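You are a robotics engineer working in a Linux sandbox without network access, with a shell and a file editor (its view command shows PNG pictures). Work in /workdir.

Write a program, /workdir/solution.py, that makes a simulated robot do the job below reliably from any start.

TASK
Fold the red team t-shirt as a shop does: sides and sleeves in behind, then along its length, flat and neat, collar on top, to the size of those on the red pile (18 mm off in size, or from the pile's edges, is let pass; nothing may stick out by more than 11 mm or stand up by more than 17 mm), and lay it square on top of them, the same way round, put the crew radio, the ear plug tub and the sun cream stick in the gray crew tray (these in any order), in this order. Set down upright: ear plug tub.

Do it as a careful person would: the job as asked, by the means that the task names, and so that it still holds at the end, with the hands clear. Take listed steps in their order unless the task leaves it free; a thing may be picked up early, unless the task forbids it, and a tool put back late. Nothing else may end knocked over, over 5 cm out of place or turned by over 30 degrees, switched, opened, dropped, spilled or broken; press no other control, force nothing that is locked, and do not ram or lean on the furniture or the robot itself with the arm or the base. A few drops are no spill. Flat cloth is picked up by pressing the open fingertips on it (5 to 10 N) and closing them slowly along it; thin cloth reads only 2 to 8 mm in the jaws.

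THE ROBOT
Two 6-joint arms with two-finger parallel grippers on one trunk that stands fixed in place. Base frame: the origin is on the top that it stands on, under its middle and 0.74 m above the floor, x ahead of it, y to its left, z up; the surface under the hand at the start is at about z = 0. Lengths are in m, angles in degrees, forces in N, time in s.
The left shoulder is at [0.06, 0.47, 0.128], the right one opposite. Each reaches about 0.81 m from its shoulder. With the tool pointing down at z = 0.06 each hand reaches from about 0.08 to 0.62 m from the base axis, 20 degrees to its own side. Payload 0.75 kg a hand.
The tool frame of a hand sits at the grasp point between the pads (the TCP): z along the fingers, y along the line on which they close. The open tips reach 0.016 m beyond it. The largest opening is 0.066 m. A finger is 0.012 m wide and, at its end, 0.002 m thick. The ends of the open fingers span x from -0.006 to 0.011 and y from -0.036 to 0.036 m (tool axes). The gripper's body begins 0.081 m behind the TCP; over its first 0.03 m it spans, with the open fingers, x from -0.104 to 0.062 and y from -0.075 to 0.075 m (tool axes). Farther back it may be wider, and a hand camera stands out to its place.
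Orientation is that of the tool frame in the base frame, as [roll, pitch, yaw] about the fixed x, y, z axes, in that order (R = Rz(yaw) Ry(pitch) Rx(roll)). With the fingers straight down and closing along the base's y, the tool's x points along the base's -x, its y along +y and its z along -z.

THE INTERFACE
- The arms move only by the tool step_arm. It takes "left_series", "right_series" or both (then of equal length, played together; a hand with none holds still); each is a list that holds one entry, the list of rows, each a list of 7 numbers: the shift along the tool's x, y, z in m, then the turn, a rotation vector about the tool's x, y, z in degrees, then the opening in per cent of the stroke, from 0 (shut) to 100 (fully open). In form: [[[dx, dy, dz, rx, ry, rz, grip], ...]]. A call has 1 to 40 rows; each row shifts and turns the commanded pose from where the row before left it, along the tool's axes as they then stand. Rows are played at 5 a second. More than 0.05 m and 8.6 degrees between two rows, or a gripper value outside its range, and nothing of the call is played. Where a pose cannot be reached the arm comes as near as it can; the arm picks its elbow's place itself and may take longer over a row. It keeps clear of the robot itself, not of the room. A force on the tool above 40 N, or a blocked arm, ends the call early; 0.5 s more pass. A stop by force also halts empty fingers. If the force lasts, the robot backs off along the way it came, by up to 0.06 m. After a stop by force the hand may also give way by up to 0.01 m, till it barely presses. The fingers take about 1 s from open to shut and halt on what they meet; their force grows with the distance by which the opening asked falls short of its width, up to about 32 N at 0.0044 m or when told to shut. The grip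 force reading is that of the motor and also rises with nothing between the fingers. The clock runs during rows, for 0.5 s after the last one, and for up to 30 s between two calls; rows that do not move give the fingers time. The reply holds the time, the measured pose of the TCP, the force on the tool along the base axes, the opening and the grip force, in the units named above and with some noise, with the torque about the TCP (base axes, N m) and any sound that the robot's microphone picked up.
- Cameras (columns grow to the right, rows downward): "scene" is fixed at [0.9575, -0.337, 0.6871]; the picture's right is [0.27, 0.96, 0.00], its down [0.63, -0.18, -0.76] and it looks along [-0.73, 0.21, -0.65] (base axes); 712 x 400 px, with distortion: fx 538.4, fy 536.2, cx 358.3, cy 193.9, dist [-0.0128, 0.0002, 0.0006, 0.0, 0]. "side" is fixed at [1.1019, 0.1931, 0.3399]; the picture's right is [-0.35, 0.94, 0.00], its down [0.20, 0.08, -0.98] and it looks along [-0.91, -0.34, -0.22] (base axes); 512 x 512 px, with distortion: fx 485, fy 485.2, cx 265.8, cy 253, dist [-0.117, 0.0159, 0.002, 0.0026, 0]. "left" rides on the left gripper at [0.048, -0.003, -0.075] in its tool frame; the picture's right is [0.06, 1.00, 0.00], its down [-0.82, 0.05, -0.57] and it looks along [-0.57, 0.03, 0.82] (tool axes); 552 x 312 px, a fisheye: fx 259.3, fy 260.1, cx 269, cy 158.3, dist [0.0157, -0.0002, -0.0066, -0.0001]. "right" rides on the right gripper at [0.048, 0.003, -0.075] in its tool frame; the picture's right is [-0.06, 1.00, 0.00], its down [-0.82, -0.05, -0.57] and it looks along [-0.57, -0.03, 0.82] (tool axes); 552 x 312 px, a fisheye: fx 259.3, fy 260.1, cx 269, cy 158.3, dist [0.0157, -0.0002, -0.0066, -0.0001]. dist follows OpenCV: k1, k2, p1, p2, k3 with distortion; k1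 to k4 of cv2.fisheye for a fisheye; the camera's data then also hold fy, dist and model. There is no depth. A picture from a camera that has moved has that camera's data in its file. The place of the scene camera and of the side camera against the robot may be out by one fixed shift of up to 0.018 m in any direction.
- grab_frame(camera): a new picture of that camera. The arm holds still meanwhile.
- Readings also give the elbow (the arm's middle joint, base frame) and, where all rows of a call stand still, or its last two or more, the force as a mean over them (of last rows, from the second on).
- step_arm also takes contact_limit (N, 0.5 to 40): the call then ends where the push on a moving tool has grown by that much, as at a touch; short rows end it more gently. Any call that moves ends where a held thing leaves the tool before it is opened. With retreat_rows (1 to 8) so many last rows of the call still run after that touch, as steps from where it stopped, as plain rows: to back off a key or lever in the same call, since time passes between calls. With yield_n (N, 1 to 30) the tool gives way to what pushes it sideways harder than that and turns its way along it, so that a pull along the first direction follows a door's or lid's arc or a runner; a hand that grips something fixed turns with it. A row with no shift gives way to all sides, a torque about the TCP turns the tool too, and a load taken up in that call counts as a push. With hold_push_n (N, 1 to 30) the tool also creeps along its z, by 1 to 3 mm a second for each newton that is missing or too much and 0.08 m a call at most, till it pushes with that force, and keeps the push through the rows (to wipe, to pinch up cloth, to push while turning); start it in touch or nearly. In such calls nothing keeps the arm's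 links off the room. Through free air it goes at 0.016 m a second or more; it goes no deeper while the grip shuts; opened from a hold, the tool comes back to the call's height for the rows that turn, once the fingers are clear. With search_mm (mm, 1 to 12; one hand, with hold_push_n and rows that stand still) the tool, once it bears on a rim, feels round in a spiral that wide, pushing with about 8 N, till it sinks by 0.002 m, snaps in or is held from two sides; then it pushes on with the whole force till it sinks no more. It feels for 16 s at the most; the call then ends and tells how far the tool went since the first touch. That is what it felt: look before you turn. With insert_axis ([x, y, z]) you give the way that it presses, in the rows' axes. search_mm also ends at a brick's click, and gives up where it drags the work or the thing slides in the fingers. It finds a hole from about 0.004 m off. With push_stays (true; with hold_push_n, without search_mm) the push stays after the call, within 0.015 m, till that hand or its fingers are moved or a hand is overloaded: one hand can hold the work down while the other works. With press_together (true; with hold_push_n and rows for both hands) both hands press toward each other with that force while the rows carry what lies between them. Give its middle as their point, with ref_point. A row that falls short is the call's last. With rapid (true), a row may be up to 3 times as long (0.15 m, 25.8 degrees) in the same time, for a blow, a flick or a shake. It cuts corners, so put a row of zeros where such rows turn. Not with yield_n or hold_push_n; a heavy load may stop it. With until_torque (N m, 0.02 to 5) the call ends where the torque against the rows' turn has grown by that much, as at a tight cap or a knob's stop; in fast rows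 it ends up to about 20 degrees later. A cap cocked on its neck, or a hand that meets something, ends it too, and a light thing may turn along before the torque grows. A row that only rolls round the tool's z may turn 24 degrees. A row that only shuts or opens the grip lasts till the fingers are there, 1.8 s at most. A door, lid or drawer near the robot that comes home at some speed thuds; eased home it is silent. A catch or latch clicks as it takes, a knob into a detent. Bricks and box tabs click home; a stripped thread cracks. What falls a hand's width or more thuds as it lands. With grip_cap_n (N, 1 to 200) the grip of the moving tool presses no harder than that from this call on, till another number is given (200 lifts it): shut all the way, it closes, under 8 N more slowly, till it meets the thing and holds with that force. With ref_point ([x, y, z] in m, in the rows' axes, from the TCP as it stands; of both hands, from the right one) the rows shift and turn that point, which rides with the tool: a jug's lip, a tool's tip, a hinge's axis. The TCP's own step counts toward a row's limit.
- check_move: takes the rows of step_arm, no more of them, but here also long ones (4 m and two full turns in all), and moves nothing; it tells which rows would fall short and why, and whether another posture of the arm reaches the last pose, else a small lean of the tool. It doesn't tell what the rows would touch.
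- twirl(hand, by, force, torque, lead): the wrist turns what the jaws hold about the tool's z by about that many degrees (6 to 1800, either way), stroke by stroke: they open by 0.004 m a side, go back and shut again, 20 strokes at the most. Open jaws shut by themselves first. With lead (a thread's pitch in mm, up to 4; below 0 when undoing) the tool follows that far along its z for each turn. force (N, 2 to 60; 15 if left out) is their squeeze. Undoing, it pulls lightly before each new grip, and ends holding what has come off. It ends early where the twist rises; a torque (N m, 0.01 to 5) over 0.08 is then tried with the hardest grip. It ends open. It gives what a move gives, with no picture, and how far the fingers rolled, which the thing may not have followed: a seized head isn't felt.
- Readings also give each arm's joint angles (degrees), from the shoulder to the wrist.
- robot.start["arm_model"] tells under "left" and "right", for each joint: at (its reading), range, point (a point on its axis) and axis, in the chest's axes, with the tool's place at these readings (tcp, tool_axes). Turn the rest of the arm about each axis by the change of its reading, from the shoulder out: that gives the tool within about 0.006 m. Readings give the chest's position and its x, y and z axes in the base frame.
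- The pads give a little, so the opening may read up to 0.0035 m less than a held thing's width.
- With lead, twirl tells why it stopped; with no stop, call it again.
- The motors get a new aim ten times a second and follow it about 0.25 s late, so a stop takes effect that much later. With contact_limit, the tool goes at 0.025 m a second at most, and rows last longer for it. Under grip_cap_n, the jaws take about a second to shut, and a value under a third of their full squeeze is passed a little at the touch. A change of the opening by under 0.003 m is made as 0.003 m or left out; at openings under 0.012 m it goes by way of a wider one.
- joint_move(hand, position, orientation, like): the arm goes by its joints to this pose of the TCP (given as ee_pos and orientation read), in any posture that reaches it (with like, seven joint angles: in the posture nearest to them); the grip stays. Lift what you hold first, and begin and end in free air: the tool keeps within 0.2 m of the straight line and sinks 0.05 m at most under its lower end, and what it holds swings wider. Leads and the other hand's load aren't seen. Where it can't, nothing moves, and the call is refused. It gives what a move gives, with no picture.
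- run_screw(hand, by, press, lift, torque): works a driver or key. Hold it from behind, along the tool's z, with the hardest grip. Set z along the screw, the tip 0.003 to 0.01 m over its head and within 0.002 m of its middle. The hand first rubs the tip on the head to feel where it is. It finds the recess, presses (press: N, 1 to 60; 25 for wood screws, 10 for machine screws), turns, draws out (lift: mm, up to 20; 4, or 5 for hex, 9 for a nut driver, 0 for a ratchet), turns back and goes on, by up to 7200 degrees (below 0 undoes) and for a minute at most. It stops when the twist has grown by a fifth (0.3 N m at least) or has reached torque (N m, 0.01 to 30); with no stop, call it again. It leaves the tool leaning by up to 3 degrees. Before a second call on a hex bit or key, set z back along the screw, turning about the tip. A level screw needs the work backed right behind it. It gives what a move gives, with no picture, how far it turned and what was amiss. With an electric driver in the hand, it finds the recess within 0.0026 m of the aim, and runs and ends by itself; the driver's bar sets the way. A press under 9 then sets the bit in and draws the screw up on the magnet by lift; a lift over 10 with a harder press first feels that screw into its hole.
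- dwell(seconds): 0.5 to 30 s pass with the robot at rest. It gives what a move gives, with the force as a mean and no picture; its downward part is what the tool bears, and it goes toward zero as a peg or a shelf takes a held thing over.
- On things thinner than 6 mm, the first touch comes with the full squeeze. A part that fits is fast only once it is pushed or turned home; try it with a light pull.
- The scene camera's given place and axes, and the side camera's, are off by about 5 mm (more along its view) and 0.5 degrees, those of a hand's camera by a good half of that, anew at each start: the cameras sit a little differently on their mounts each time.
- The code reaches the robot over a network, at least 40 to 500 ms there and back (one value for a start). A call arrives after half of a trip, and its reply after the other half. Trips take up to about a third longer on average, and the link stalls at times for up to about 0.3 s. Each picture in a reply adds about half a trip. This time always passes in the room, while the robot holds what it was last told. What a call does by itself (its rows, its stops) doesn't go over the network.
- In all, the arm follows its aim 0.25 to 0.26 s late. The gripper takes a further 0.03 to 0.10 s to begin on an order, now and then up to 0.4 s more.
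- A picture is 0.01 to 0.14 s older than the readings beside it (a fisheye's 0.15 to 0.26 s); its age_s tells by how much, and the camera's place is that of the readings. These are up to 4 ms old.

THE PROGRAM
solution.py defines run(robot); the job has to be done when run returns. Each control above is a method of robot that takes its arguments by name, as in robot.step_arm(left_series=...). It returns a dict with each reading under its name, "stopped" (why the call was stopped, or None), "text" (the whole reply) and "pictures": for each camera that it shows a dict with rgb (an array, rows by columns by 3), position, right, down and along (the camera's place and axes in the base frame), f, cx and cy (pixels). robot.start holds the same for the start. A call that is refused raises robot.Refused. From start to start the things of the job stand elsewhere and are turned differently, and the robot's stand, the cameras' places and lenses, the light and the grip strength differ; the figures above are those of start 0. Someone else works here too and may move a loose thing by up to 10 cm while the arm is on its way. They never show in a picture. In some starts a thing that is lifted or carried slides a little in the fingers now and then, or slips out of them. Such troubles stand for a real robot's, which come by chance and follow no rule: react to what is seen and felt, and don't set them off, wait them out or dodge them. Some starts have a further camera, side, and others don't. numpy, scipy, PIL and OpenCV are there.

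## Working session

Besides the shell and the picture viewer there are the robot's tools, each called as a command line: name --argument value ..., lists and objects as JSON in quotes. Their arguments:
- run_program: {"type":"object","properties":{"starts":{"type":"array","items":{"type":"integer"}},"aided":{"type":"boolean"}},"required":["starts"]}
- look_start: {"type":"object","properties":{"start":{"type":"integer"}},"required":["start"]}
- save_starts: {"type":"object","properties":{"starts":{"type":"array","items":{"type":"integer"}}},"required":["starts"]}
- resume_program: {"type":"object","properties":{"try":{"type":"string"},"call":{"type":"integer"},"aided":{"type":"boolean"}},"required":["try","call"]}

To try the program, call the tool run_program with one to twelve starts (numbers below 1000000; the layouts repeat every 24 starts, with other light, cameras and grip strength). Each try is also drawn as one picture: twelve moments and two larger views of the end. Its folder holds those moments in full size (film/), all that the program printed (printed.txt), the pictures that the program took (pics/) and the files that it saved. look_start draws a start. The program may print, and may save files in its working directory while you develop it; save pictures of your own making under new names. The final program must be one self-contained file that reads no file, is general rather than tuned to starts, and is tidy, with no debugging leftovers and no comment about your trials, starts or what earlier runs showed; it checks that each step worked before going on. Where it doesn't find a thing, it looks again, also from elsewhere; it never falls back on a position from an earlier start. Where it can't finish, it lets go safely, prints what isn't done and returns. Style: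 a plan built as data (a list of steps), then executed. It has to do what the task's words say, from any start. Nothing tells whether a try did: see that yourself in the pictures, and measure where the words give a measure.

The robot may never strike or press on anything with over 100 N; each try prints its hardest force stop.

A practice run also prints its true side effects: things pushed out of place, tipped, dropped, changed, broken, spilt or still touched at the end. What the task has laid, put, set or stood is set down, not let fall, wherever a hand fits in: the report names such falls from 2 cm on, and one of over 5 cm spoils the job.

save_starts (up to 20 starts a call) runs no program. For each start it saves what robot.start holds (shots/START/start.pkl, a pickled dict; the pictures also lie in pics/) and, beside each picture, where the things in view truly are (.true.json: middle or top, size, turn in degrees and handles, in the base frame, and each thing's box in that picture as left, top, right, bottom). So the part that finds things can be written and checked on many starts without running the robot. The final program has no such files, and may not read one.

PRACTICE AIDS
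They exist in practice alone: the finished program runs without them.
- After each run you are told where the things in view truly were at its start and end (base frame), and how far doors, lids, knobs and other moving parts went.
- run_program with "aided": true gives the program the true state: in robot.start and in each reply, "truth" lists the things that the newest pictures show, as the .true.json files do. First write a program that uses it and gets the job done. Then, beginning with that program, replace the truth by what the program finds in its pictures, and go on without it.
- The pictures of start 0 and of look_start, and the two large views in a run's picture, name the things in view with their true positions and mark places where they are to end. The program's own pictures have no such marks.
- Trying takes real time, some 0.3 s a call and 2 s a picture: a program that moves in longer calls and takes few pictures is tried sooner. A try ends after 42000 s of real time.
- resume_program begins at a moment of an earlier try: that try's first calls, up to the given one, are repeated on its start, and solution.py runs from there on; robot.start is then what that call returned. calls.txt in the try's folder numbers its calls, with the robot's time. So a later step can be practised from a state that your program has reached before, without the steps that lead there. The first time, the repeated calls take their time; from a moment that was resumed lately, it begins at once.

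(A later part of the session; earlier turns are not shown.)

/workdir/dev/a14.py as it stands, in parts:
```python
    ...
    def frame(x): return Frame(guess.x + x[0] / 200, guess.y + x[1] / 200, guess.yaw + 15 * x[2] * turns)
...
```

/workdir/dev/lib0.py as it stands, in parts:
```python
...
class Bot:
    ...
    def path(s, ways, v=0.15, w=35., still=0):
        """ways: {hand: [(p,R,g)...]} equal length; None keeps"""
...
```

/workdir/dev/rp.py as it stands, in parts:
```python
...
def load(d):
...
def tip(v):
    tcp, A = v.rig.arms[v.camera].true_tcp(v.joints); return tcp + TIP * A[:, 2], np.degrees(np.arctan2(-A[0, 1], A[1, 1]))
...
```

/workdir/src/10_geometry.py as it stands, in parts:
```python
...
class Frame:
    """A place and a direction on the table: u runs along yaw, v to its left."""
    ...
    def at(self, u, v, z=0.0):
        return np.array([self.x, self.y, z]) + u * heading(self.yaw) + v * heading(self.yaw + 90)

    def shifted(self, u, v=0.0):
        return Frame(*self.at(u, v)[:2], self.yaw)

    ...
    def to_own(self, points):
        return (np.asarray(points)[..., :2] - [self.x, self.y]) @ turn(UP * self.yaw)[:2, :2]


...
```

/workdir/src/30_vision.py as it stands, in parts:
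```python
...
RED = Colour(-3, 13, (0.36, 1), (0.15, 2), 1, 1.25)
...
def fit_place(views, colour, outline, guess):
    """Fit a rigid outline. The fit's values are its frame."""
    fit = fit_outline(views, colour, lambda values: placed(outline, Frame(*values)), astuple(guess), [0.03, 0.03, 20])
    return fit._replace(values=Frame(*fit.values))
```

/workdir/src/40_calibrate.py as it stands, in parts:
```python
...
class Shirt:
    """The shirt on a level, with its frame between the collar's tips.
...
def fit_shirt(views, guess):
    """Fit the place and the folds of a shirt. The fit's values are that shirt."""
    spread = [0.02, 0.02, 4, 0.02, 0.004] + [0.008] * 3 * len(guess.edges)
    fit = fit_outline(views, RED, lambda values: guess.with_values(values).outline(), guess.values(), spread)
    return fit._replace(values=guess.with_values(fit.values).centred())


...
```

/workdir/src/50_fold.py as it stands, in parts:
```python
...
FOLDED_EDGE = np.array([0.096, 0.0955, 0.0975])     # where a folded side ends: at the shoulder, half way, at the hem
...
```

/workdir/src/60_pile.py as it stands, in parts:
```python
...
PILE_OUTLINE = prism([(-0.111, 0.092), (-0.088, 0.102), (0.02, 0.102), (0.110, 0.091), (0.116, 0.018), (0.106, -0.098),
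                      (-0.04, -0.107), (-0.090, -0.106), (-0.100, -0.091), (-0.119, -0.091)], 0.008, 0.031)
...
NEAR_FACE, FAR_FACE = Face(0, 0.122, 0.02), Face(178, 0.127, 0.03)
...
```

run_program --starts '[516,517,518,519,520,521,522,523,524,525,526,527]'

```text
start 516: the program ran to its end; ended at 500 s after 236 calls; force stops 0; side effects: none; picture: runs/132_start516/film.png
truly, at the start (base frame, m): red team t-shirt middle [0.321, 0.05, 0.002], its own corners (two of the hem, then the upper outer ends) [[0.581, -0.132, 0.002], [0.581, 0.232, 0.003], [0.194, 0.324, 0.003], [0.194, -0.224, 0.003]], the middle of its top edge [0.097, 0.05, 0.002], 100% lying open; crew radio middle [0.506, -0.24, 0.015], turned 97.0 degrees; gray crew tray top [0.335, -0.35, 0.004], turned 90.0 degrees; ear plug tub middle [0.471, -0.339, 0.023], turned 81.0 degrees; sun cream stick middle [0.522, -0.433, 0.035], turned 108.0 degrees; folded team t-shirt middle [0.402, 0.454, 0.031], turned 88.0 degrees; folded team t-shirt middle [0.404, 0.453, 0.01], turned 85.0 degrees; gray crew tray middle [0.335, -0.35, 0.015], turned 90.0 degrees
truly, at the end (base frame, m): red team t-shirt middle [0.414, 0.459, 0.052], its own corners (two of the hem, then the upper outer ends) [[0.282, 0.417, 0.049], [0.288, 0.489, 0.053], [0.373, 0.395, 0.055], [0.382, 0.518, 0.051]], the middle of its top edge [0.302, 0.472, 0.049], 27% lying open; crew radio middle [0.32, -0.319, 0.019], turned 90.0 degrees; gray crew tray top [0.335, -0.35, 0.004], turned 90.0 degrees; ear plug tub middle [0.377, -0.397, 0.027], turned 122.0 degrees; sun cream stick middle [0.291, -0.4, 0.039], turned 119.0 degrees; folded team t-shirt middle [0.404, 0.461, 0.031], turned 91.0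 degrees; gray crew tray middle [0.335, -0.35, 0.015], turned 90.0 degrees; folded team t-shirt middle [0.404, 0.46, 0.01], turned 88.0 degrees

start 517: the program ran to its end; ended at 435 s after 259 calls; force stops 0; side effects: none; picture: runs/132_start517/film.png
truly, at the start (base frame, m): red team t-shirt middle [0.371, 0.05, 0.002], its own corners (two of the hem, then the upper outer ends) [[0.631, -0.132, 0.002], [0.631, 0.232, 0.003], [0.244, 0.324, 0.003], [0.244, -0.224, 0.003]], the middle of its top edge [0.147, 0.05, 0.002], 100% lying open; crew radio middle [0.547, -0.202, 0.015], turned 97.0 degrees; gray crew tray top [0.385, -0.35, 0.004], turned 90.0 degrees; ear plug tub middle [0.565, -0.281, 0.023], turned 67.0 degrees; sun cream stick middle [0.557, -0.417, 0.035], turned 105.0 degrees; folded team t-shirt middle [0.477, 0.426, 0.031], turned 87.0 degrees; folded team t-shirt middle [0.479, 0.426, 0.01], turned 84.0 degrees; gray crew tray middle [0.385, -0.35, 0.015], turned 90.0 degrees
truly, at the end (base frame, m): red team t-shirt middle [0.456, 0.431, 0.052], its own corners (two of the hem, then the upper outer ends) [[0.326, 0.407, 0.043], [0.332, 0.483, 0.047], [0.416, 0.363, 0.057], [0.434, 0.493, 0.051]], the middle of its top edge [0.342, 0.438, 0.049], 28% lying open; crew radio middle [0.367, -0.318, 0.019], turned 90.0 degrees; gray crew tray top [0.385, -0.35, 0.004], turned 90.0 degrees; ear plug tub middle [0.423, -0.395, 0.027], turned 7.0 degrees; sun cream stick middle [0.338, -0.398, 0.039], turned 119.0 degrees; gray crew tray middle [0.385, -0.35, 0.015], turned 90.0 degrees; folded team t-shirt middle [0.458, 0.428, 0.031], turned 84.0 degrees; folded team t-shirt middle [0.451, 0.43, 0.01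], turned 84.0 degrees
crew radio: it has been moved; trying again

start 518: the program ran to its end; ended at 469 s after 246 calls; force stops 0; side effects: none; picture: runs/132_start518/film.png
truly, at the start (base frame, m): red team t-shirt middle [0.321, 0.0, 0.002], its own corners (two of the hem, then the upper outer ends) [[0.581, -0.182, 0.002], [0.581, 0.182, 0.003], [0.194, 0.274, 0.003], [0.194, -0.274, 0.003]], the middle of its top edge [0.097, 0.0, 0.002], 100% lying open; crew radio middle [0.389, -0.239, 0.015], turned 91.0 degrees; gray crew tray top [0.335, -0.4, 0.004], turned 90.0 degrees; ear plug tub middle [0.55, -0.398, 0.023], turned 118.0 degrees; sun cream stick middle [0.525, -0.329, 0.035], turned 122.0 degrees; folded team t-shirt middle [0.361, 0.419, 0.031], turned 107.0 degrees; folded team t-shirt middle [0.363, 0.41, 0.01], turned 105.0 degrees; gray crew tray middle [0.335, -0.4, 0.015], turned 90.0 degrees
truly, at the end (base frame, m): red team t-shirt middle [0.371, 0.421, 0.052], its own corners (two of the hem, then the upper outer ends) [[0.264, 0.333, 0.046], [0.238, 0.421, 0.052], [0.354, 0.35, 0.061], [0.325, 0.467, 0.051]], the middle of its top edge [0.267, 0.373, 0.048], 28% lying open; crew radio middle [0.321, -0.372, 0.019], turned 90.0 degrees; gray crew tray top [0.335, -0.4, 0.004], turned 90.0 degrees; ear plug tub middle [0.377, -0.446, 0.027], turned 160.0 degrees; sun cream stick middle [0.29, -0.45, 0.039], turned 162.0 degrees; folded team t-shirt middle [0.365, 0.426, 0.031], turned 110.0 degrees; folded team t-shirt middle [0.362, 0.423, 0.01], turned 109.0 degrees; gray crew tray middle [0.335, -0.4, 0.015], turned 90.0 degrees

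start 519: the program ran to its end; ended at 490 s after 246 calls; force stops 0; side effects: none; picture: runs/132_start519/film.png
truly, at the start (base frame, m): red team t-shirt middle [0.371, 0.05, 0.002], its own corners (two of the hem, then the upper outer ends) [[0.631, -0.132, 0.002], [0.631, 0.232, 0.003], [0.244, 0.324, 0.003], [0.244, -0.224, 0.003]], the middle of its top edge [0.147, 0.05, 0.002], 100% lying open; crew radio middle [0.566, -0.198, 0.015], turned 71.0 degrees; gray crew tray top [0.385, -0.35, 0.004], turned 90.0 degrees; ear plug tub middle [0.586, -0.372, 0.023], turned 115.0 degrees; sun cream stick middle [0.516, -0.395, 0.035], turned 90.0 degrees; gray crew tray middle [0.385, -0.35, 0.015], turned 90.0 degrees
truly, at the end (base frame, m): red team t-shirt middle [0.418, 0.481, 0.052], its own corners (two of the hem, then the upper outer ends) [[0.301, 0.42, 0.052], [0.289, 0.508, 0.051], [0.388, 0.406, 0.055], [0.373, 0.537, 0.051]], the middle of its top edge [0.302, 0.48, 0.05], 27% lying open; crew radio middle [0.367, -0.32, 0.019], turned 90.0 degrees; gray crew tray top [0.385, -0.35, 0.004], turned 90.0 degrees; ear plug tub middle [0.426, -0.397, 0.027], turned 104.0 degrees; sun cream stick middle [0.336, -0.401, 0.039], turned 100.0 degrees; folded team t-shirt middle [0.411, 0.478, 0.031], turned 99.0 degrees; gray crew tray middle [0.385, -0.35, 0.015], turned 90.0 degrees; folded team t-shirt middle [0.405, 0.472, 0.01], turned 98.0 degrees

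start 520: the program ran to its end; ended at 503 s after 233 calls; force stops 0; side effects: none; picture: runs/132_start520/film.png
truly, at the start (base frame, m): red team t-shirt middle [0.321, 0.05, 0.002], its own corners (two of the hem, then the upper outer ends) [[0.581, -0.132, 0.002], [0.581, 0.232, 0.003], [0.194, 0.324, 0.003], [0.194, -0.224, 0.003]], the middle of its top edge [0.097, 0.05, 0.002], 100% lying open; crew radio middle [0.372, -0.196, 0.015], turned 69.0 degrees; gray crew tray top [0.335, -0.35, 0.004], turned 90.0 degrees; ear plug tub middle [0.492, -0.316, 0.023], turned 80.0 degrees; sun cream stick middle [0.476, -0.453, 0.035], turned 111.0 degrees; gray crew tray middle [0.335, -0.35, 0.015], turned 90.0 degrees
truly, at the end (base frame, m): red team t-shirt middle [0.391, 0.486, 0.051], its own corners (two of the hem, then the upper outer ends) [[0.26, 0.481, 0.051], [0.283, 0.553, 0.052], [0.331, 0.441, 0.055], [0.373, 0.552, 0.051]], the middle of its top edge [0.285, 0.53, 0.05], 28% lying open; crew radio middle [0.319, -0.318, 0.019], turned 90.0 degrees; gray crew tray top [0.335, -0.35, 0.004], turned 90.0 degrees; ear plug tub middle [0.375, -0.394, 0.027], turned 69.0 degrees; sun cream stick middle [0.289, -0.398, 0.039], turned 122.0 degrees; folded team t-shirt middle [0.386, 0.488, 0.031], turned 74.0 degrees; gray crew tray middle [0.335, -0.35, 0.015], turned 90.0 degrees; folded team t-shirt middle [0.382, 0.492, 0.01], turned 73.0 degrees

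start 521: the program ran to its end; ended at 475 s after 243 calls; force stops 0; side effects: none; picture: runs/132_start521/film.png
truly, at the start (base frame, m): red team t-shirt middle [0.321, 0.05, 0.002], its own corners (two of the hem, then the upper outer ends) [[0.581, -0.132, 0.002], [0.581, 0.232, 0.003], [0.194, 0.324, 0.003], [0.194, -0.224, 0.003]], the middle of its top edge [0.097, 0.05, 0.002], 100% lying open; crew radio middle [0.422, -0.208, 0.015], turned 80.0 degrees; gray crew tray top [0.335, -0.35, 0.004], turned 90.0 degrees; ear plug tub middle [0.53, -0.242, 0.023], turned 66.0 degrees; sun cream stick middle [0.476, -0.404, 0.035], turned 100.0 degrees; gray crew tray middle [0.335, -0.35, 0.015], turned 90.0 degrees
truly, at the end (base frame, m): red team t-shirt middle [0.364, 0.514, 0.052], its own corners (two of the hem, then the upper outer ends) [[0.257, 0.436, 0.049], [0.234, 0.499, 0.053], [0.349, 0.443, 0.057], [0.301, 0.561, 0.051]], the middle of its top edge [0.257, 0.481, 0.048], 27% lying open; crew radio middle [0.317, -0.32, 0.019], turned 90.0 degrees; gray crew tray top [0.335, -0.35, 0.004], turned 90.0 degrees; ear plug tub middle [0.375, -0.396, 0.027], turned 106.0 degrees; sun cream stick middle [0.289, -0.399, 0.039], turned 110.0 degrees; folded team t-shirt middle [0.353, 0.509, 0.031], turned 110.0 degrees; gray crew tray middle [0.335, -0.35, 0.015], turned 90.0 degrees; folded team t-shirt middle [0.352, 0.505, 0.01], turned 108.0 degrees

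start 522: the program ran to its end; ended at 522 s after 252 calls; force stops 0; side effects: none; picture: runs/132_start522/film.png
truly, at the start (base frame, m): red team t-shirt middle [0.321, 0.0, 0.002], its own corners (two of the hem, then the upper outer ends) [[0.581, -0.182, 0.002], [0.581, 0.182, 0.003], [0.194, 0.274, 0.003], [0.194, -0.274, 0.003]], the middle of its top edge [0.097, 0.0, 0.002], 100% lying open; crew radio middle [0.463, -0.238, 0.015], turned 105.0 degrees; gray crew tray top [0.335, -0.4, 0.004], turned 90.0 degrees; ear plug tub middle [0.528, -0.411, 0.023], turned 65.0 degrees; sun cream stick middle [0.464, -0.324, 0.035], turned 81.0 degrees; gray crew tray middle [0.335, -0.4, 0.015], turned 90.0 degrees
truly, at the end (base frame, m): red team t-shirt middle [0.417, 0.417, 0.052], its own corners (two of the hem, then the upper outer ends) [[0.297, 0.379, 0.052], [0.302, 0.458, 0.052], [0.361, 0.385, 0.054], [0.38, 0.479, 0.051]], the middle of its top edge [0.305, 0.457, 0.054], 28% lying open; crew radio middle [0.319, -0.369, 0.019], turned 90.0 degrees; gray crew tray top [0.335, -0.4, 0.004], turned 90.0 degrees; ear plug tub middle [0.378, -0.445, 0.027], turned 57.0 degrees; sun cream stick middle [0.29, -0.451, 0.039], turned 51.0 degrees; folded team t-shirt middle [0.407, 0.424, 0.031], turned 78.0 degrees; gray crew tray middle [0.335, -0.4, 0.015], turned 90.0 degrees; folded team t-shirt middle [0.409, 0.432, 0.01], turned 79.0 degrees

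start 523: the program ran to its end; ended at 498 s after 259 calls; force stops 0; side effects: none; picture: runs/132_start523/film.png
truly, at the start (base frame, m): red team t-shirt middle [0.371, 0.05, 0.002], its own corners (two of the hem, then the upper outer ends) [[0.631, -0.132, 0.002], [0.631, 0.232, 0.003], [0.244, 0.324, 0.003], [0.244, -0.224, 0.003]], the middle of its top edge [0.147, 0.05, 0.002], 100% lying open; crew radio middle [0.562, -0.198, 0.015], turned 100.0 degrees; gray crew tray top [0.385, -0.35, 0.004], turned 90.0 degrees; ear plug tub middle [0.589, -0.319, 0.023], turned 123.0 degrees; sun cream stick middle [0.559, -0.413, 0.035], turned 108.0 degrees; folded team t-shirt middle [0.381, 0.474, 0.031], turned 97.0 degrees; folded team t-shirt middle [0.38, 0.466, 0.01], turned 94.0 degrees; gray crew tray middle [0.385, -0.35, 0.015], turned 90.0 degrees
truly, at the end (base frame, m): red team t-shirt middle [0.393, 0.487, 0.052], its own corners (two of the hem, then the upper outer ends) [[0.269, 0.424, 0.051], [0.263, 0.506, 0.053], [0.367, 0.416, 0.056], [0.355, 0.549, 0.051]], the middle of its top edge [0.281, 0.477, 0.048], 28% lying open; crew radio middle [0.367, -0.319, 0.019], turned 90.0 degrees; gray crew tray top [0.385, -0.35, 0.004], turned 90.0 degrees; ear plug tub middle [0.425, -0.395, 0.027], turned 164.0 degrees; sun cream stick middle [0.338, -0.4, 0.039], turned 119.0 degrees; folded team t-shirt middle [0.38, 0.481, 0.031], turned 98.0 degrees; folded team t-shirt middle [0.377, 0.474, 0.01], turned 97.0 degrees; gray crew tray middle [0.385, -0.35, 0.015], turned 90.0 degrees

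start 524: the program ran to its end; ended at 567 s after 282 calls; force stops 0; side effects: none; picture: runs/132_start524/film.png
truly, at the start (base frame, m): red team t-shirt middle [0.321, 0.1, 0.002], its own corners (two of the hem, then the upper outer ends) [[0.581, -0.082, 0.002], [0.581, 0.282, 0.003], [0.194, 0.374, 0.003], [0.194, -0.174, 0.003]], the middle of its top edge [0.097, 0.1, 0.002], 100% lying open; crew radio middle [0.508, -0.21, 0.015], turned 91.0 degrees; gray crew tray top [0.335, -0.3, 0.004], turned 90.0 degrees; ear plug tub middle [0.491, -0.293, 0.023], turned 87.0 degrees; sun cream stick middle [0.391, -0.425, 0.035], turned 86.0 degrees; folded team t-shirt middle [0.329, 0.533, 0.031], turned 114.0 degrees; folded team t-shirt middle [0.332, 0.529, 0.01], turned 111.0 degrees; gray crew tray middle [0.335, -0.3, 0.015], turned 90.0 degrees
truly, at the end (base frame, m): red team t-shirt middle [0.328, 0.54, 0.052], its own corners (two of the hem, then the upper outer ends) [[0.228, 0.45, 0.041], [0.189, 0.533, 0.041], [0.323, 0.455, 0.056], [0.27, 0.586, 0.051]], the middle of its top edge [0.225, 0.499, 0.048], 27% lying open; crew radio middle [0.32, -0.271, 0.019], turned 90.0 degrees; gray crew tray top [0.335, -0.3, 0.004], turned 90.0 degrees; ear plug tub middle [0.378, -0.346, 0.027], turned 98.0 degrees; sun cream stick middle [0.29, -0.35, 0.039], turned 27.0 degrees; folded team t-shirt middle [0.335, 0.537, 0.031], turned 112.0 degrees; gray crew tray middle [0.335, -0.3, 0.015], turned 90.0 degrees; folded team t-shirt middle [0.324, 0.533, 0.01], turned 113.0 degrees
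crew radio: it has been moved; trying again

start 525: the program ran to its end; ended at 400 s after 229 calls; force stops 0; side effects: none; picture: runs/132_start525/film.png
truly, at the start (base frame, m): red team t-shirt middle [0.321, 0.05, 0.002], its own corners (two of the hem, then the upper outer ends) [[0.581, -0.132, 0.002], [0.581, 0.232, 0.003], [0.194, 0.324, 0.003], [0.194, -0.224, 0.003]], the middle of its top edge [0.097, 0.05, 0.002], 100% lying open; crew radio middle [0.514, -0.242, 0.015], turned 125.0 degrees; gray crew tray top [0.335, -0.35, 0.004], turned 90.0 degrees; ear plug tub middle [0.507, -0.368, 0.023], turned 59.0 degrees; sun cream stick middle [0.541, -0.437, 0.035], turned 115.0 degrees; folded team t-shirt middle [0.412, 0.478, 0.031], turned 103.0 degrees; folded team t-shirt middle [0.413, 0.468, 0.01], turned 100.0 degrees; gray crew tray middle [0.335, -0.35, 0.015], turned 90.0 degrees
truly, at the end (base frame, m): red team t-shirt middle [0.412, 0.48, 0.052], its own corners (two of the hem, then the upper outer ends) [[0.286, 0.417, 0.046], [0.273, 0.479, 0.038], [0.391, 0.419, 0.058], [0.363, 0.518, 0.051]], the middle of its top edge [0.315, 0.456, 0.049], 28% lying open; crew radio middle [0.316, -0.319, 0.019], turned 90.0 degrees; gray crew tray top [0.335, -0.35, 0.004], turned 90.0 degrees; ear plug tub middle [0.377, -0.394, 0.027], turned 99.0 degrees; sun cream stick middle [0.289, -0.399, 0.039], turned 145.0 degrees; gray crew tray middle [0.335, -0.35, 0.015], turned 90.0 degrees; folded team t-shirt middle [0.413, 0.483, 0.031], turned 103.0 degrees; folded team t-shirt middle [0.406, 0.476, 0.01], turned 101.0 degrees

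start 526: the program ran to its end; ended at 468 s after 259 calls; force stops 0; side effects: none; picture: runs/132_start526/film.png
truly, at the start (base frame, m): red team t-shirt middle [0.371, 0.05, 0.002], its own corners (two of the hem, then the upper outer ends) [[0.631, -0.132, 0.002], [0.631, 0.232, 0.003], [0.244, 0.324, 0.003], [0.244, -0.224, 0.003]], the middle of its top edge [0.147, 0.05, 0.002], 100% lying open; crew radio middle [0.521, -0.218, 0.015], turned 91.0 degrees; gray crew tray top [0.385, -0.35, 0.004], turned 90.0 degrees; ear plug tub middle [0.531, -0.315, 0.023], turned 84.0 degrees; sun cream stick middle [0.542, -0.429, 0.035], turned 81.0 degrees; gray crew tray middle [0.385, -0.35, 0.015], turned 90.0 degrees
truly, at the end (base frame, m): red team t-shirt middle [0.393, 0.478, 0.053], its own corners (two of the hem, then the upper outer ends) [[0.281, 0.411, 0.051], [0.264, 0.488, 0.051], [0.36, 0.408, 0.057], [0.351, 0.527, 0.05]], the middle of its top edge [0.28, 0.461, 0.049], 26% lying open; crew radio middle [0.368, -0.319, 0.019], turned 91.0 degrees; gray crew tray top [0.385, -0.35, 0.004], turned 90.0 degrees; ear plug tub middle [0.425, -0.394, 0.027], turned 105.0 degrees; sun cream stick middle [0.338, -0.399, 0.039], turned 95.0 degrees; folded team t-shirt middle [0.385, 0.476, 0.031], turned 104.0 degrees; folded team t-shirt middle [0.381, 0.471, 0.01], turned 104.0 degrees; gray crew tray middle [0.385, -0.35, 0.015], turned 90.0 degrees

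start 527: the program ran to its end; ended at 436 s after 249 calls; force stops 0; side effects: none; picture: runs/132_start527/film.png
truly, at the start (base frame, m): red team t-shirt middle [0.371, 0.1, 0.002], its own corners (two of the hem, then the upper outer ends) [[0.631, -0.082, 0.002], [0.631, 0.282, 0.003], [0.244, 0.374, 0.003], [0.244, -0.174, 0.003]], the middle of its top edge [0.147, 0.1, 0.002], 100% lying open; crew radio middle [0.563, -0.211, 0.015], turned 76.0 degrees; gray crew tray top [0.385, -0.3, 0.004], turned 90.0 degrees; ear plug tub middle [0.532, -0.333, 0.023], turned 113.0 degrees; sun cream stick middle [0.547, -0.407, 0.035], turned 64.0 degrees; folded team t-shirt middle [0.429, 0.519, 0.031], turned 105.0 degrees; folded team t-shirt middle [0.43, 0.51, 0.01], turned 102.0 degrees; gray crew tray middle [0.385, -0.3, 0.015], turned 90.0 degrees
truly, at the end (base frame, m): red team t-shirt middle [0.42, 0.523, 0.052], its own corners (two of the hem, then the upper outer ends) [[0.302, 0.471, 0.05], [0.286, 0.541, 0.052], [0.399, 0.446, 0.056], [0.369, 0.578, 0.051]], the middle of its top edge [0.315, 0.49, 0.048], 27% lying open; crew radio middle [0.368, -0.268, 0.019], turned 90.0 degrees; gray crew tray top [0.385, -0.3, 0.004], turned 90.0 degrees; ear plug tub middle [0.426, -0.344, 0.027], turned 103.0 degrees; sun cream stick middle [0.335, -0.348, 0.039], turned 32.0 degrees; gray crew tray middle [0.385, -0.3, 0.015], turned 90.0 degrees; folded team t-shirt middle [0.411, 0.52, 0.031], turned 104.0 degrees; folded team t-shirt middle [0.408, 0.515, 0.01], turned 102.0 degrees
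```

```bash
cd /workdir && export OMP_NUM_THREADS=1; cat dev/fu.py; echo ----; cat dev/so.py; python3 dev/fu.py 132
```

```text
# fu.py run... : unaided runs; shirt on the pile after lay / after smoothing (pile frame as fitted before the lay), and last look
import sys; sys.path.insert(0,'/workdir/dev')
from rp import *
from tl import top
from multiprocessing import Pool
def edges(vs,p):
    E=[]; half=[]; 
    for v,side in zip(vs,(1,-1)):
        c=cam(v); im=top(c,p.x,p.y,p.yaw,0.058,box=False).astype(float); red=(im[...,2]>1.25*im[...,1])&(im[...,2]>45); red=ndimage.binary_opening(red,iterations=1)
        red=red[:,:160] if side>0 else red[:,:159:-1]
        e=np.where(red.any(1),160-red.argmax(1),0); E.append([int(e[200:285].max()),int(e[120:200].max()),int(e[38:120].max())])
        im=top(c,p.x,p.y,p.yaw,0.058); half.append(im[:,:160] if side>0 else im[:,160:])
    return E,np.hstack(half)
def one(d):
    nm=d.split('/')[-1].replace('_start','/')
    try:
        rig,views=load(d); sc=[i for i,v in enumerate(views) if v.camera=='scene']
        pairs=[(a,b) for a,b in zip(views,views[1:]) if a.camera=='left' and b.camera=='right' and b.n==a.n+1 and abs(tip(a)[1]-tip(b)[1])<8 and abs(tip(a)[0][2]-.2)<.012 and a.n>100]
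        a,b=pairs[0]; yaw=(tip(a)[1]+tip(b)[1])/2; g=Frame(*((tip(a)[0]+tip(b)[0])/2)[:2],yaw).shifted(.15)
        pv=[v for v in views if v.n<a.n and v.camera=='left' and tip(v)[0][2]>.235][-1]
        p=fit_place([pv],RED,PILE_OUTLINE,g).values.shifted(-PILE_OFFSET)
        E0,im0=edges(pairs[0],p); E,im1=edges(pairs[-1],p)
        f=fit_shirt(list(pairs[-1]),on_pile(Shirt(p,.244,{1:FOLDED_EDGE,-1:FOLDED_EDGE}),p.shifted(PILE_OFFSET))); c=p.to_own(f.values.outline())
        s=f"{nm} lay w{max(E0[0])+max(E0[1])} | L{E[0]} R{E[1]} w{max(E[0])+max(E[1])} fit u{mm([c[:,0].min(),c[:,0].max()])} v{mm([c[:,1].min(),c[:,1].max()])} seen {f.seen:.2f}"
        lv=[v for v in views if v.camera=='left'][-1]; t,y=tip(lv)
        q,_=match_outline([lv],RED,PILE_OUTLINE,range(-45,46,5)); f=fit_shirt([lv],on_pile(f.values,q)).values; q=f.frame.shifted(f.length/2)
        im2=top(cam(lv),q.x,q.y,q.yaw,0.058); cv2.putText(im1,nm,(2,12),0,0.45,(255,0,0),1)
        return s.replace(', ',','),np.vstack([im1,im2])
    except Exception as e: return f'{nm} {e!r}',np.zeros((640,320,3),np.uint8)
if __name__=='__main__':
    ds=[d for a in sys.argv[1:] for d in sorted(glob.glob(f'/workdir/runs/{a}*'))]
    rows=Pool(4).map(one,ds); print('\n'.join(r[0] for r in rows)); ims=[r[1] for r in rows]
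    while len(ims)%6: ims.append(np.zeros_like(ims[0]))
    cv2.imwrite('/workdir/view/a.png',np.vstack([np.hstack(ims[i:i+6]) for i in range(0,len(ims),6)]))
----
# so.py run: outline of the finished stack from the looks during the return (median of several views): size and stick-out per side
import sys; sys.path.insert(0,'/workdir/dev')
from rp import *
from tl import top
from multiprocessing import Pool
def redmask(im):
    im=im.astype(float); red=(im[...,2]>1.25*im[...,1])&(im[...,2]>45); dark=(im.max(-1)<110)&~red
    return red,ndimage.binary_dilation(ndimage.binary_opening(dark,iterations=2),iterations=3)
def one(d):
    nm=d.split('/')[-1].replace('_start','/')
    try:
        rig,views=load(d)
        pairs=[(a,b) for a,b in zip(views,views[1:]) if a.camera=='left' and b.camera=='right' and b.n==a.n+1 and abs(tip(a)[1]-tip(b)[1])<8 and abs(tip(a)[0][2]-.2)<.012 and a.n>100]
        lv=[v for v in views if v.camera=='left' and v.n>pairs[-1][1].n][-3:]
        S=Shirt(Frame(0,0,0),.244,{1:np.array([.11,.106,.1]),-1:np.array([.11,.106,.1])}); R=[];W=[]
        for v in lv:
            q,_=match_outline([v],RED,PILE_OUTLINE,range(-45,46,5)); f=fit_shirt([v],on_pile(S,q)).values; q=f.frame.shifted(f.length/2+.008)
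            im=top(cam(v),q.x,q.y,q.yaw,0.052,box=False); r,k=redmask(im); R.append(r&~k); W.append(~k)
        m=np.sum(R,0)>0.5*np.maximum(np.sum(W,0),0.5); m=ndimage.binary_fill_holes(ndimage.binary_opening(m)); L,n=ndimage.label(m); m=L==L[160,160]
        P=(160-np.argwhere(m)).astype(float); best=None
        for a in np.radians(np.arange(-8,8.1,.25)):
            Q=P@np.array([[np.cos(a),-np.sin(a)],[np.sin(a),np.cos(a)]]); ar=np.ptp(Q,axis=0).prod()
            if best is None or ar<best[0]: best=ar,Q,a
        size=np.ptp(best[1],axis=0)+1; out=[]
        Q=P
        for ax,s in ((0,-1),(0,1),(1,1),(1,-1)):
            o=np.round(Q[:,1-ax]); e=np.array([(s*Q[o==k,ax]).max() for k in np.unique(o)]); out.append(int(e.max()-np.median(e)))
        cs,_=cv2.findContours(m.astype(np.uint8),0,1); cv2.drawContours(im,cs,-1,(0,255,255),1); cv2.putText(im,nm,(2,12),0,0.45,(255,0,0),1)
        return f'{nm} size {size[0]:.0f}x{size[1]:.0f} fill {m.sum()/size.prod():.2f} beyond median edge: near,far,left,right {out}',im
    except Exception as e: return f'{nm} {e!r}',np.zeros((320,320,3),np.uint8)
if __name__=='__main__':
    ds=[d for a in sys.argv[1:] for d in sorted(glob.glob(f'/workdir/runs/{a}*'))]
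    rows=Pool(4).map(one,ds); print('\n'.join(r[0] for r in rows)); ims=[r[1] for r in rows]
    while len(ims)%4: ims.append(np.zeros_like(ims[0]))
    cv2.imwrite('/workdir/view/a.png',np.vstack([np.hstack(ims[i:i+4]) for i in range(0,len(ims),4)]))
132/516 lay w217 | L[106,105,99] R[111,106,102] w217 fit u[-133,118] v[-110,105] seen 0.93
132/517 lay w214 | L[111,110,104] R[104,103,98] w215 fit u[-132,114] v[-101,112] seen 0.89
132/518 lay w220 | L[108,108,104] R[115,111,101] w223 fit u[-132,113] v[-115,108] seen 0.93
132/519 lay w216 | L[110,107,100] R[106,102,101] w216 fit u[-135,119] v[-103,110] seen 0.94
132/520 lay w214 | L[112,111,103] R[103,103,102] w215 fit u[-132,124] v[-103,112] seen 0.94
132/521 lay w217 | L[105,105,99] R[105,101,100] w210 fit u[-133,119] v[-102,104] seen 0.94
132/522 lay w229 | L[105,105,97] R[123,119,109] w228 fit u[-133,120] v[-115,103] seen 0.92
132/523 lay w216 | L[109,106,100] R[107,103,96] w216 fit u[-133,113] v[-106,109] seen 0.91
132/524 lay w218 | L[112,106,100] R[106,103,100] w218 fit u[-134,114] v[-105,112] seen 0.90
132/525 lay w218 | L[107,107,104] R[113,110,95] w220 fit u[-144,114] v[-107,109] seen 0.90
132/526 lay w213 | L[107,105,97] R[107,103,97] w214 fit u[-133,116] v[-107,108] seen 0.95
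132/527 lay w215 | L[110,106,99] R[108,106,96] w218 fit u[-134,113] v[-103,111] seen 0.93
```

View /workdir/view/a.png

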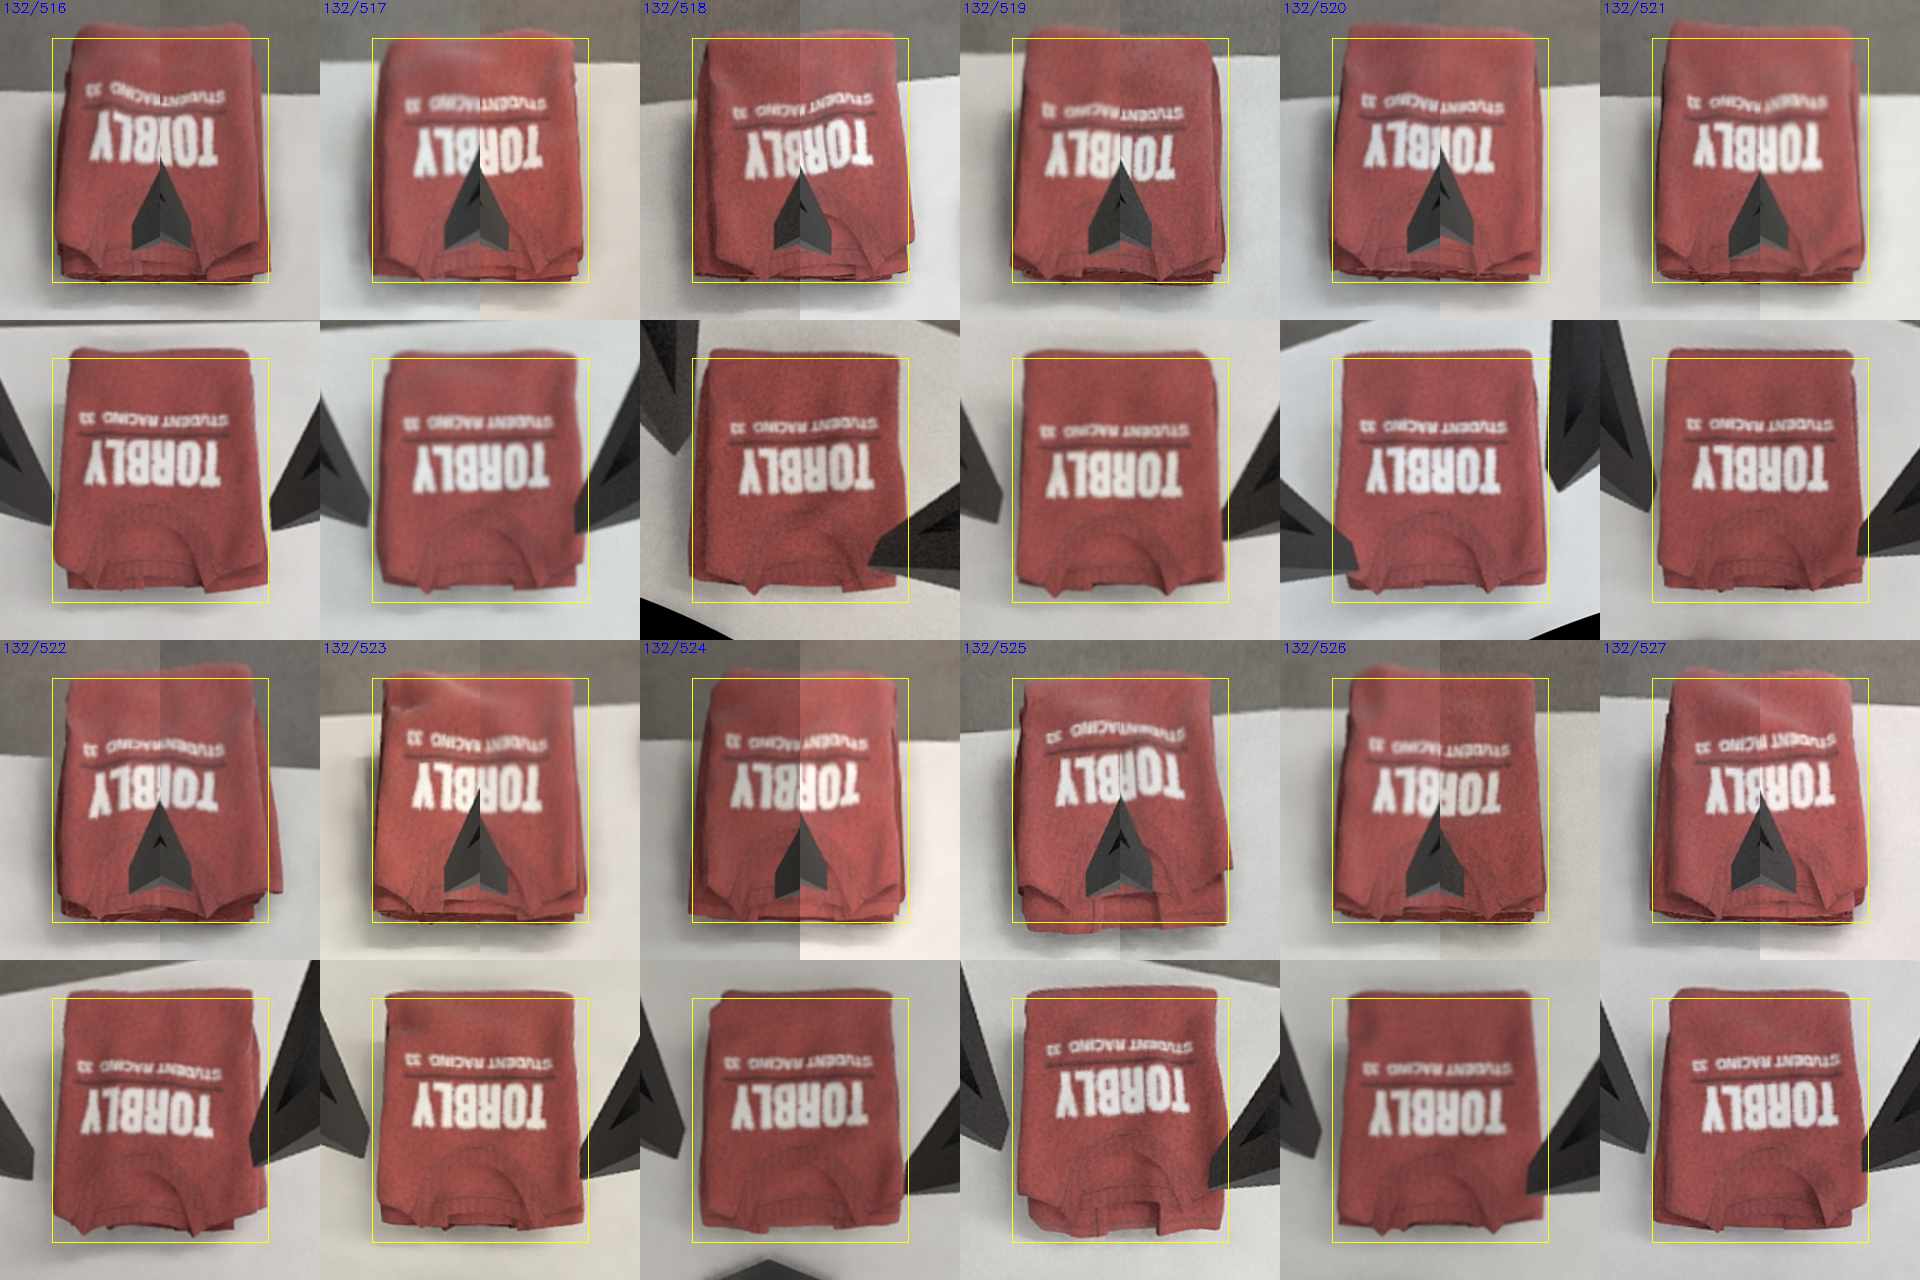

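```bash
cd /workdir && export OMP_NUM_THREADS=1; python3 dev/so.py 132; python3 - <<'EOF'
import numpy as np
D={516:((.404,.461,91),(.282,.417),(.288,.489),(.302,.472)),517:((.458,.428,84),(.326,.407),(.332,.483),(.342,.438)),518:((.365,.426,110),(.264,.333),(.238,.421),(.267,.373)),519:((.411,.478,99),(.301,.42),(.289,.508),(.302,.48)),520:((.386,.488,74),(.26,.481),(.283,.553),(.285,.53)),521:((.353,.509,110),(.257,.436),(.234,.499),(.257,.481)),522:((.407,.424,78),(.297,.379),(.302,.458),(.305,.457)),523:((.38,.481,98),(.269,.424),(.263,.506),(.281,.477)),524:((.335,.537,112),(.228,.45),(.189,.533),(.225,.499)),525:((.413,.483,103),(.286,.417),(.273,.479),(.315,.456)),526:((.385,.476,104),(.281,.411),(.264,.488),(.28,.461)),527:((.411,.52,104),(.302,.471),(.286,.541),(.315,.49))}
for k,(s,*P) in D.items():
    a=np.radians(s[2]-90); print(k,'hem,hem,neck u:',[round(1e3*((p[0]-s[0])*np.cos(a)+(p[1]-s[1])*np.sin(a))) for p in P],end='; ')
EOF
```

```text
132/516 size 250x220 fill 0.89 beyond median edge: near,far,left,right [5, 2, 10, 10]
132/517 size 247x218 fill 0.90 beyond median edge: near,far,left,right [8, 3, 5, 10]
132/518 size 251x225 fill 0.89 beyond median edge: near,far,left,right [9, 2, 5, 12]
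132/519 size 253x212 fill 0.90 beyond median edge: near,far,left,right [12, 2, 5, 6]
132/520 size 248x215 fill 0.92 beyond median edge: near,far,left,right [8, 2, 7, 6]
132/521 size 248x213 fill 0.92 beyond median edge: near,far,left,right [4, 2, 5, 8]
132/522 size 254x219 fill 0.89 beyond median edge: near,far,left,right [10, 2, 8, 8]
132/523 size 245x210 fill 0.93 beyond median edge: near,far,left,right [4, 1, 5, 5]
132/524 size 249x210 fill 0.91 beyond median edge: near,far,left,right [7, 2, 4, 6]
132/525 size 256x219 fill 0.90 beyond median edge: near,far,left,right [9, 2, 7, 8]
132/526 size 249x210 fill 0.90 beyond median edge: near,far,left,right [10, 2, 6, 6]
132/527 size 249x224 fill 0.88 beyond median edge: near,far,left,right [5, 3, 8, 13]
516 hem,hem,neck u: [-123, -115, -102]; 517 hem,hem,neck u: [-129, -131, -116]; 518 hem,hem,neck u: [-127, -121, -110]; 519 hem,hem,neck u: [-118, -116, -107]; 520 hem,hem,neck u: [-119, -117, -109]; 521 hem,hem,neck u: [-115, -115, -100]; 522 hem,hem,neck u: [-98, -110, -107]; 523 hem,hem,neck u: [-118, -112, -99]; 524 hem,hem,neck u: [-132, -137, -116]; 525 hem,hem,neck u: [-139, -137, -102]; 526 hem,hem,neck u: [-117, -115, -106]; 527 hem,hem,neck u: [-118, -116, -100]; 
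```

```bash
cd /workdir; sed -n '/^def fold_length/,$p' src/50_fold.py; sed -n '/^def lay_on_pile/,/^def smooth/p' src/60_pile.py; grep -n "^LAY\|^GRIP\|^FOLDED" src/*.py | cut -c1-220
```

```text
def fold_length(job):
    """Lift the shirt across its middle, draw the lower half in behind the upper one and lay the fold down again."""
    rig, shirt, frame = job.rig, job.shirt, job.shirt.frame
    pinch(job, across(rig, shirt, frame, FOLDED_LENGTH, CLOTH_Z), 0.05)
    carry(rig, [across(rig, shirt, frame, FOLDED_LENGTH + along, z, 0.002) for along, z in GATHERING_STROKE], speed=0.17)
    leave_fold(rig, heading(frame.yaw))
    edges = {side: shirt.edge(side, np.linspace(SHOULDER_U, FOLDED_LENGTH, 3)) + 0.002 for side in shirt.edges}
    find_shirt(job, Shirt(frame.shifted(0.01), FOLDED_LENGTH - 0.01, edges))


def lay_on_pile(job):
    """Draw the fold up over the pile to its far edge. The near edge smooths out the lower half."""
    rig, shirt, pile = job.rig, job.shirt, job.pile
    room = shirt.frame.to_own(pile.at(-NEAR_FACE.depth, 0))[0]
    line = shirt.frame.shifted(min(shirt.length - 0.014, room - 0.026))
    pinch(job, across(rig, shirt, replace(line, yaw=line.yaw + GRIP_SLANT), 0, CLOTH_Z + 0.004), 0.04)
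    carry(rig, [across(rig, shirt, pile, along, z, 0.002) for along, z in LAYING_STROKE], rapid=True, speed=0.7, turn_speed=100)
    leave_fold(rig, heading(pile.yaw))
    job.shirt = on_pile(replace(shirt, edges=dict.fromkeys(shirt.edges, FOLDED_EDGE), skew=0), pile)
    check_on_pile(job, 0.035)


def smooth_shirt(job):
src/50_fold.py:3:FOLDED_LENGTH = 0.254
src/50_fold.py:6:FOLDED_EDGE = np.array([0.096, 0.0955, 0.0975])     # where a folded side ends: at the shoulder, half way, at the hem
src/50_fold.py:9:LAYING_DRAG = np.array([0.025, 0.045])              # keeps the body taut, off the flap, while that is laid
src/60_pile.py:170:LAYING_STROKE = [(-0.152, 0.035), (-0.143, 0.062), (-0.128, 0.098), (-0.108, 0.14), (-0.083, 0.19), (-0.06, 0.237),
src/60_pile.py:172:GRIP_SLANT = 1.1                # of the line on which the fold is pinched, so that both halves hang in line from it
```

```bash
cd /workdir && export OMP_NUM_THREADS=1 && sed -n '/^def fetch_pile/,/^def /p' src/60_pile.py | head -24; cat > dev/pk.py <<'EOF'
# pk.py run: package length before the lay and room to the pile (unaided replay)
import sys; sys.path.insert(0,'/workdir/dev')
from rp import *
from tl import top
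ims=[]
for d in [d for a in sys.argv[1:] for d in sorted(glob.glob(f'/workdir/runs/{a}*'))]:
    rig,views=load(d)
    P2=[(a,b) for a,b in zip(views,views[1:]) if a.camera=='left' and b.camera=='right' and b.n==a.n+1]
    lay=[p for p in P2 if abs(tip(p[0])[1]-tip(p[1])[1])<8 and abs(tip(p[0])[0][2]-.2)<.012 and p[0].n>100][0]
    a,b=[p for p in P2 if p[0].n<lay[0].n and abs(tip(p[0])[1]-tip(p[1])[1])>150][-1]
    g=Frame(*((tip(a)[0]+tip(b)[0])/2)[:2],(tip(a)[1]+tip(b)[1])/2).shifted(-.122)
    s=fit_shirt([a,b],Shirt(g,.244,{1:FOLDED_EDGE+.004,-1:FOLDED_EDGE+.004})).values
    g=Frame(*((tip(lay[0])[0]+tip(lay[1])[0])/2)[:2],tip(lay[0])[1]).shifted(.15)
    pv=[v for v in views if v.n<lay[0].n and v.camera=='left' and tip(v)[0][2]>.235][-1]
    p=fit_place([pv],RED,PILE_OUTLINE,g).values; room=s.frame.to_own(p.at(-NEAR_FACE.depth,0))[0]
    print(d[-3:],f'len {s.length*1e3:.0f} skew {s.skew*1e3:.0f} room {room*1e3:.0f} line {min(s.length-.014,room-.026)*1e3:.0f}',end='; ')
EOF
python3 dev/pk.py 132
```

```text
def fetch_pile(job):
    """Push the pile round the gathered shirt till it stands in line with it, just beyond its fold."""
    shirt = job.shirt
    job.pile_home = find_pile(job)
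    goal = shirt.frame.shifted(shirt.length + PILE_GAP + 0.118)
    keep_clear = points_along(shirt.outline()[:, :2], 40)

    def crowding(frames):
        room = min((np.abs(pile.to_own(keep_clear)) - [0.118, 0.105]).max(1).min() for pile in frames[2::2])
        return (max(0, 0.018 - room) / 0.003) ** 2

    def toward(goal, *passes):
        return lambda frames: off_by(frames[-1], goal, *passes) + crowding(frames)

    corner = Frame(*goal.at(0.004, 0.265)[:2], goal.yaw + 4)
    for _ in range(16):
        along, aside = goal.to_own(job.pile.at(0, 0))
        if along < 0.05 and abs(aside) < 0.008 and abs(job.pile.yaw - goal.yaw) < 4.5:
            return job.rig.park(["left"])
        if aside > 0.285:
            face, cost = LEFT_FACE, toward(corner, 0.04, 0.005, 4)
        elif aside > 0.22 and along < -0.005:
            face, cost = NEAR_FACE, toward(corner, 0.005, 0.03, 3)
        else:
516 len 267 skew -5 room 160 line 134; 517 len 244 skew 4 room 185 line 159; 518 len 271 skew 13 room 167 line 141; 519 len 245 skew -4 room 172 line 146; 520 len 276 skew 6 room 166 line 140; 521 len 229 skew 1 room 170 line 144; 522 len 239 skew 4 room 176 line 150; 523 len 248 skew 2 room 196 line 170; 524 len 244 skew 5 room 172 line 146; 525 len 257 skew -3 room 148 line 122; 526 len 243 skew -0 room 194 line 168; 527 len 245 skew 3 room 178 line 152; 
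```

```bash
cd /workdir && export OMP_NUM_THREADS=1 && python3 dev/rp.py 132_start525 | awk '$1<175' | cut -c1-60 | tr '\n' ';'; grep -n "NEAR_FACE =\|NEAR_FACE,.*=\|^PILE_GAP\|^PILE_OFFSET" src/60_pile.py | head -4
```

```text
(np.float64(0.08237985851909306), np.float64(0.0483996887720;53 left [258, 448, 279] -0.2;55 left [339, 473, 278] 0.8;59 left [133, -46, 107] -0.4;60 right [546, -49, 104] 0.9;72 left [337, 224, 221] -90.1;73 right [333, -175, 221] 89.8;76 right [133, 76, 102] 0.9;77 left [540, 86, 104] -0.3;89 left [327, 203, 220] -89.4;90 right [333, -106, 218] 90.3;92 left [334, 117, 105] -89.1;93 right [338, -31, 101] 91.1;107 left [212, 196, 220] -88.8;108 right [216, -114, 221] 90.7;110 left [339, 476, 278] 1.1;117 left [356, 388, 276] -15.6;123 left [354, 343, 272] -23.2;129 left [383, 337, 265] -21.7;135 left [371, 256, 260] -34.9;141 left [359, 171, 253] -44.8;147 left [353, 159, 253] -46.9;150 left [314, 115, 106] -91.6;151 right [311, -33, 106] 88.1;160 left [320, 153, 201] -5.0;161 right [302, -65, 203] -5.0;173 left [320, 155, 200] -4.9;174 right [303, -63, 198] -4.7;7:PILE_OFFSET = 0.005             # of its outline's origin beyond the middle of its top
8:PILE_GAP = 0.025                # left between the shirt's fold and the pile
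13:NEAR_FACE, FAR_FACE = Face(0, 0.122, 0.02), Face(178, 0.127, 0.03)
```

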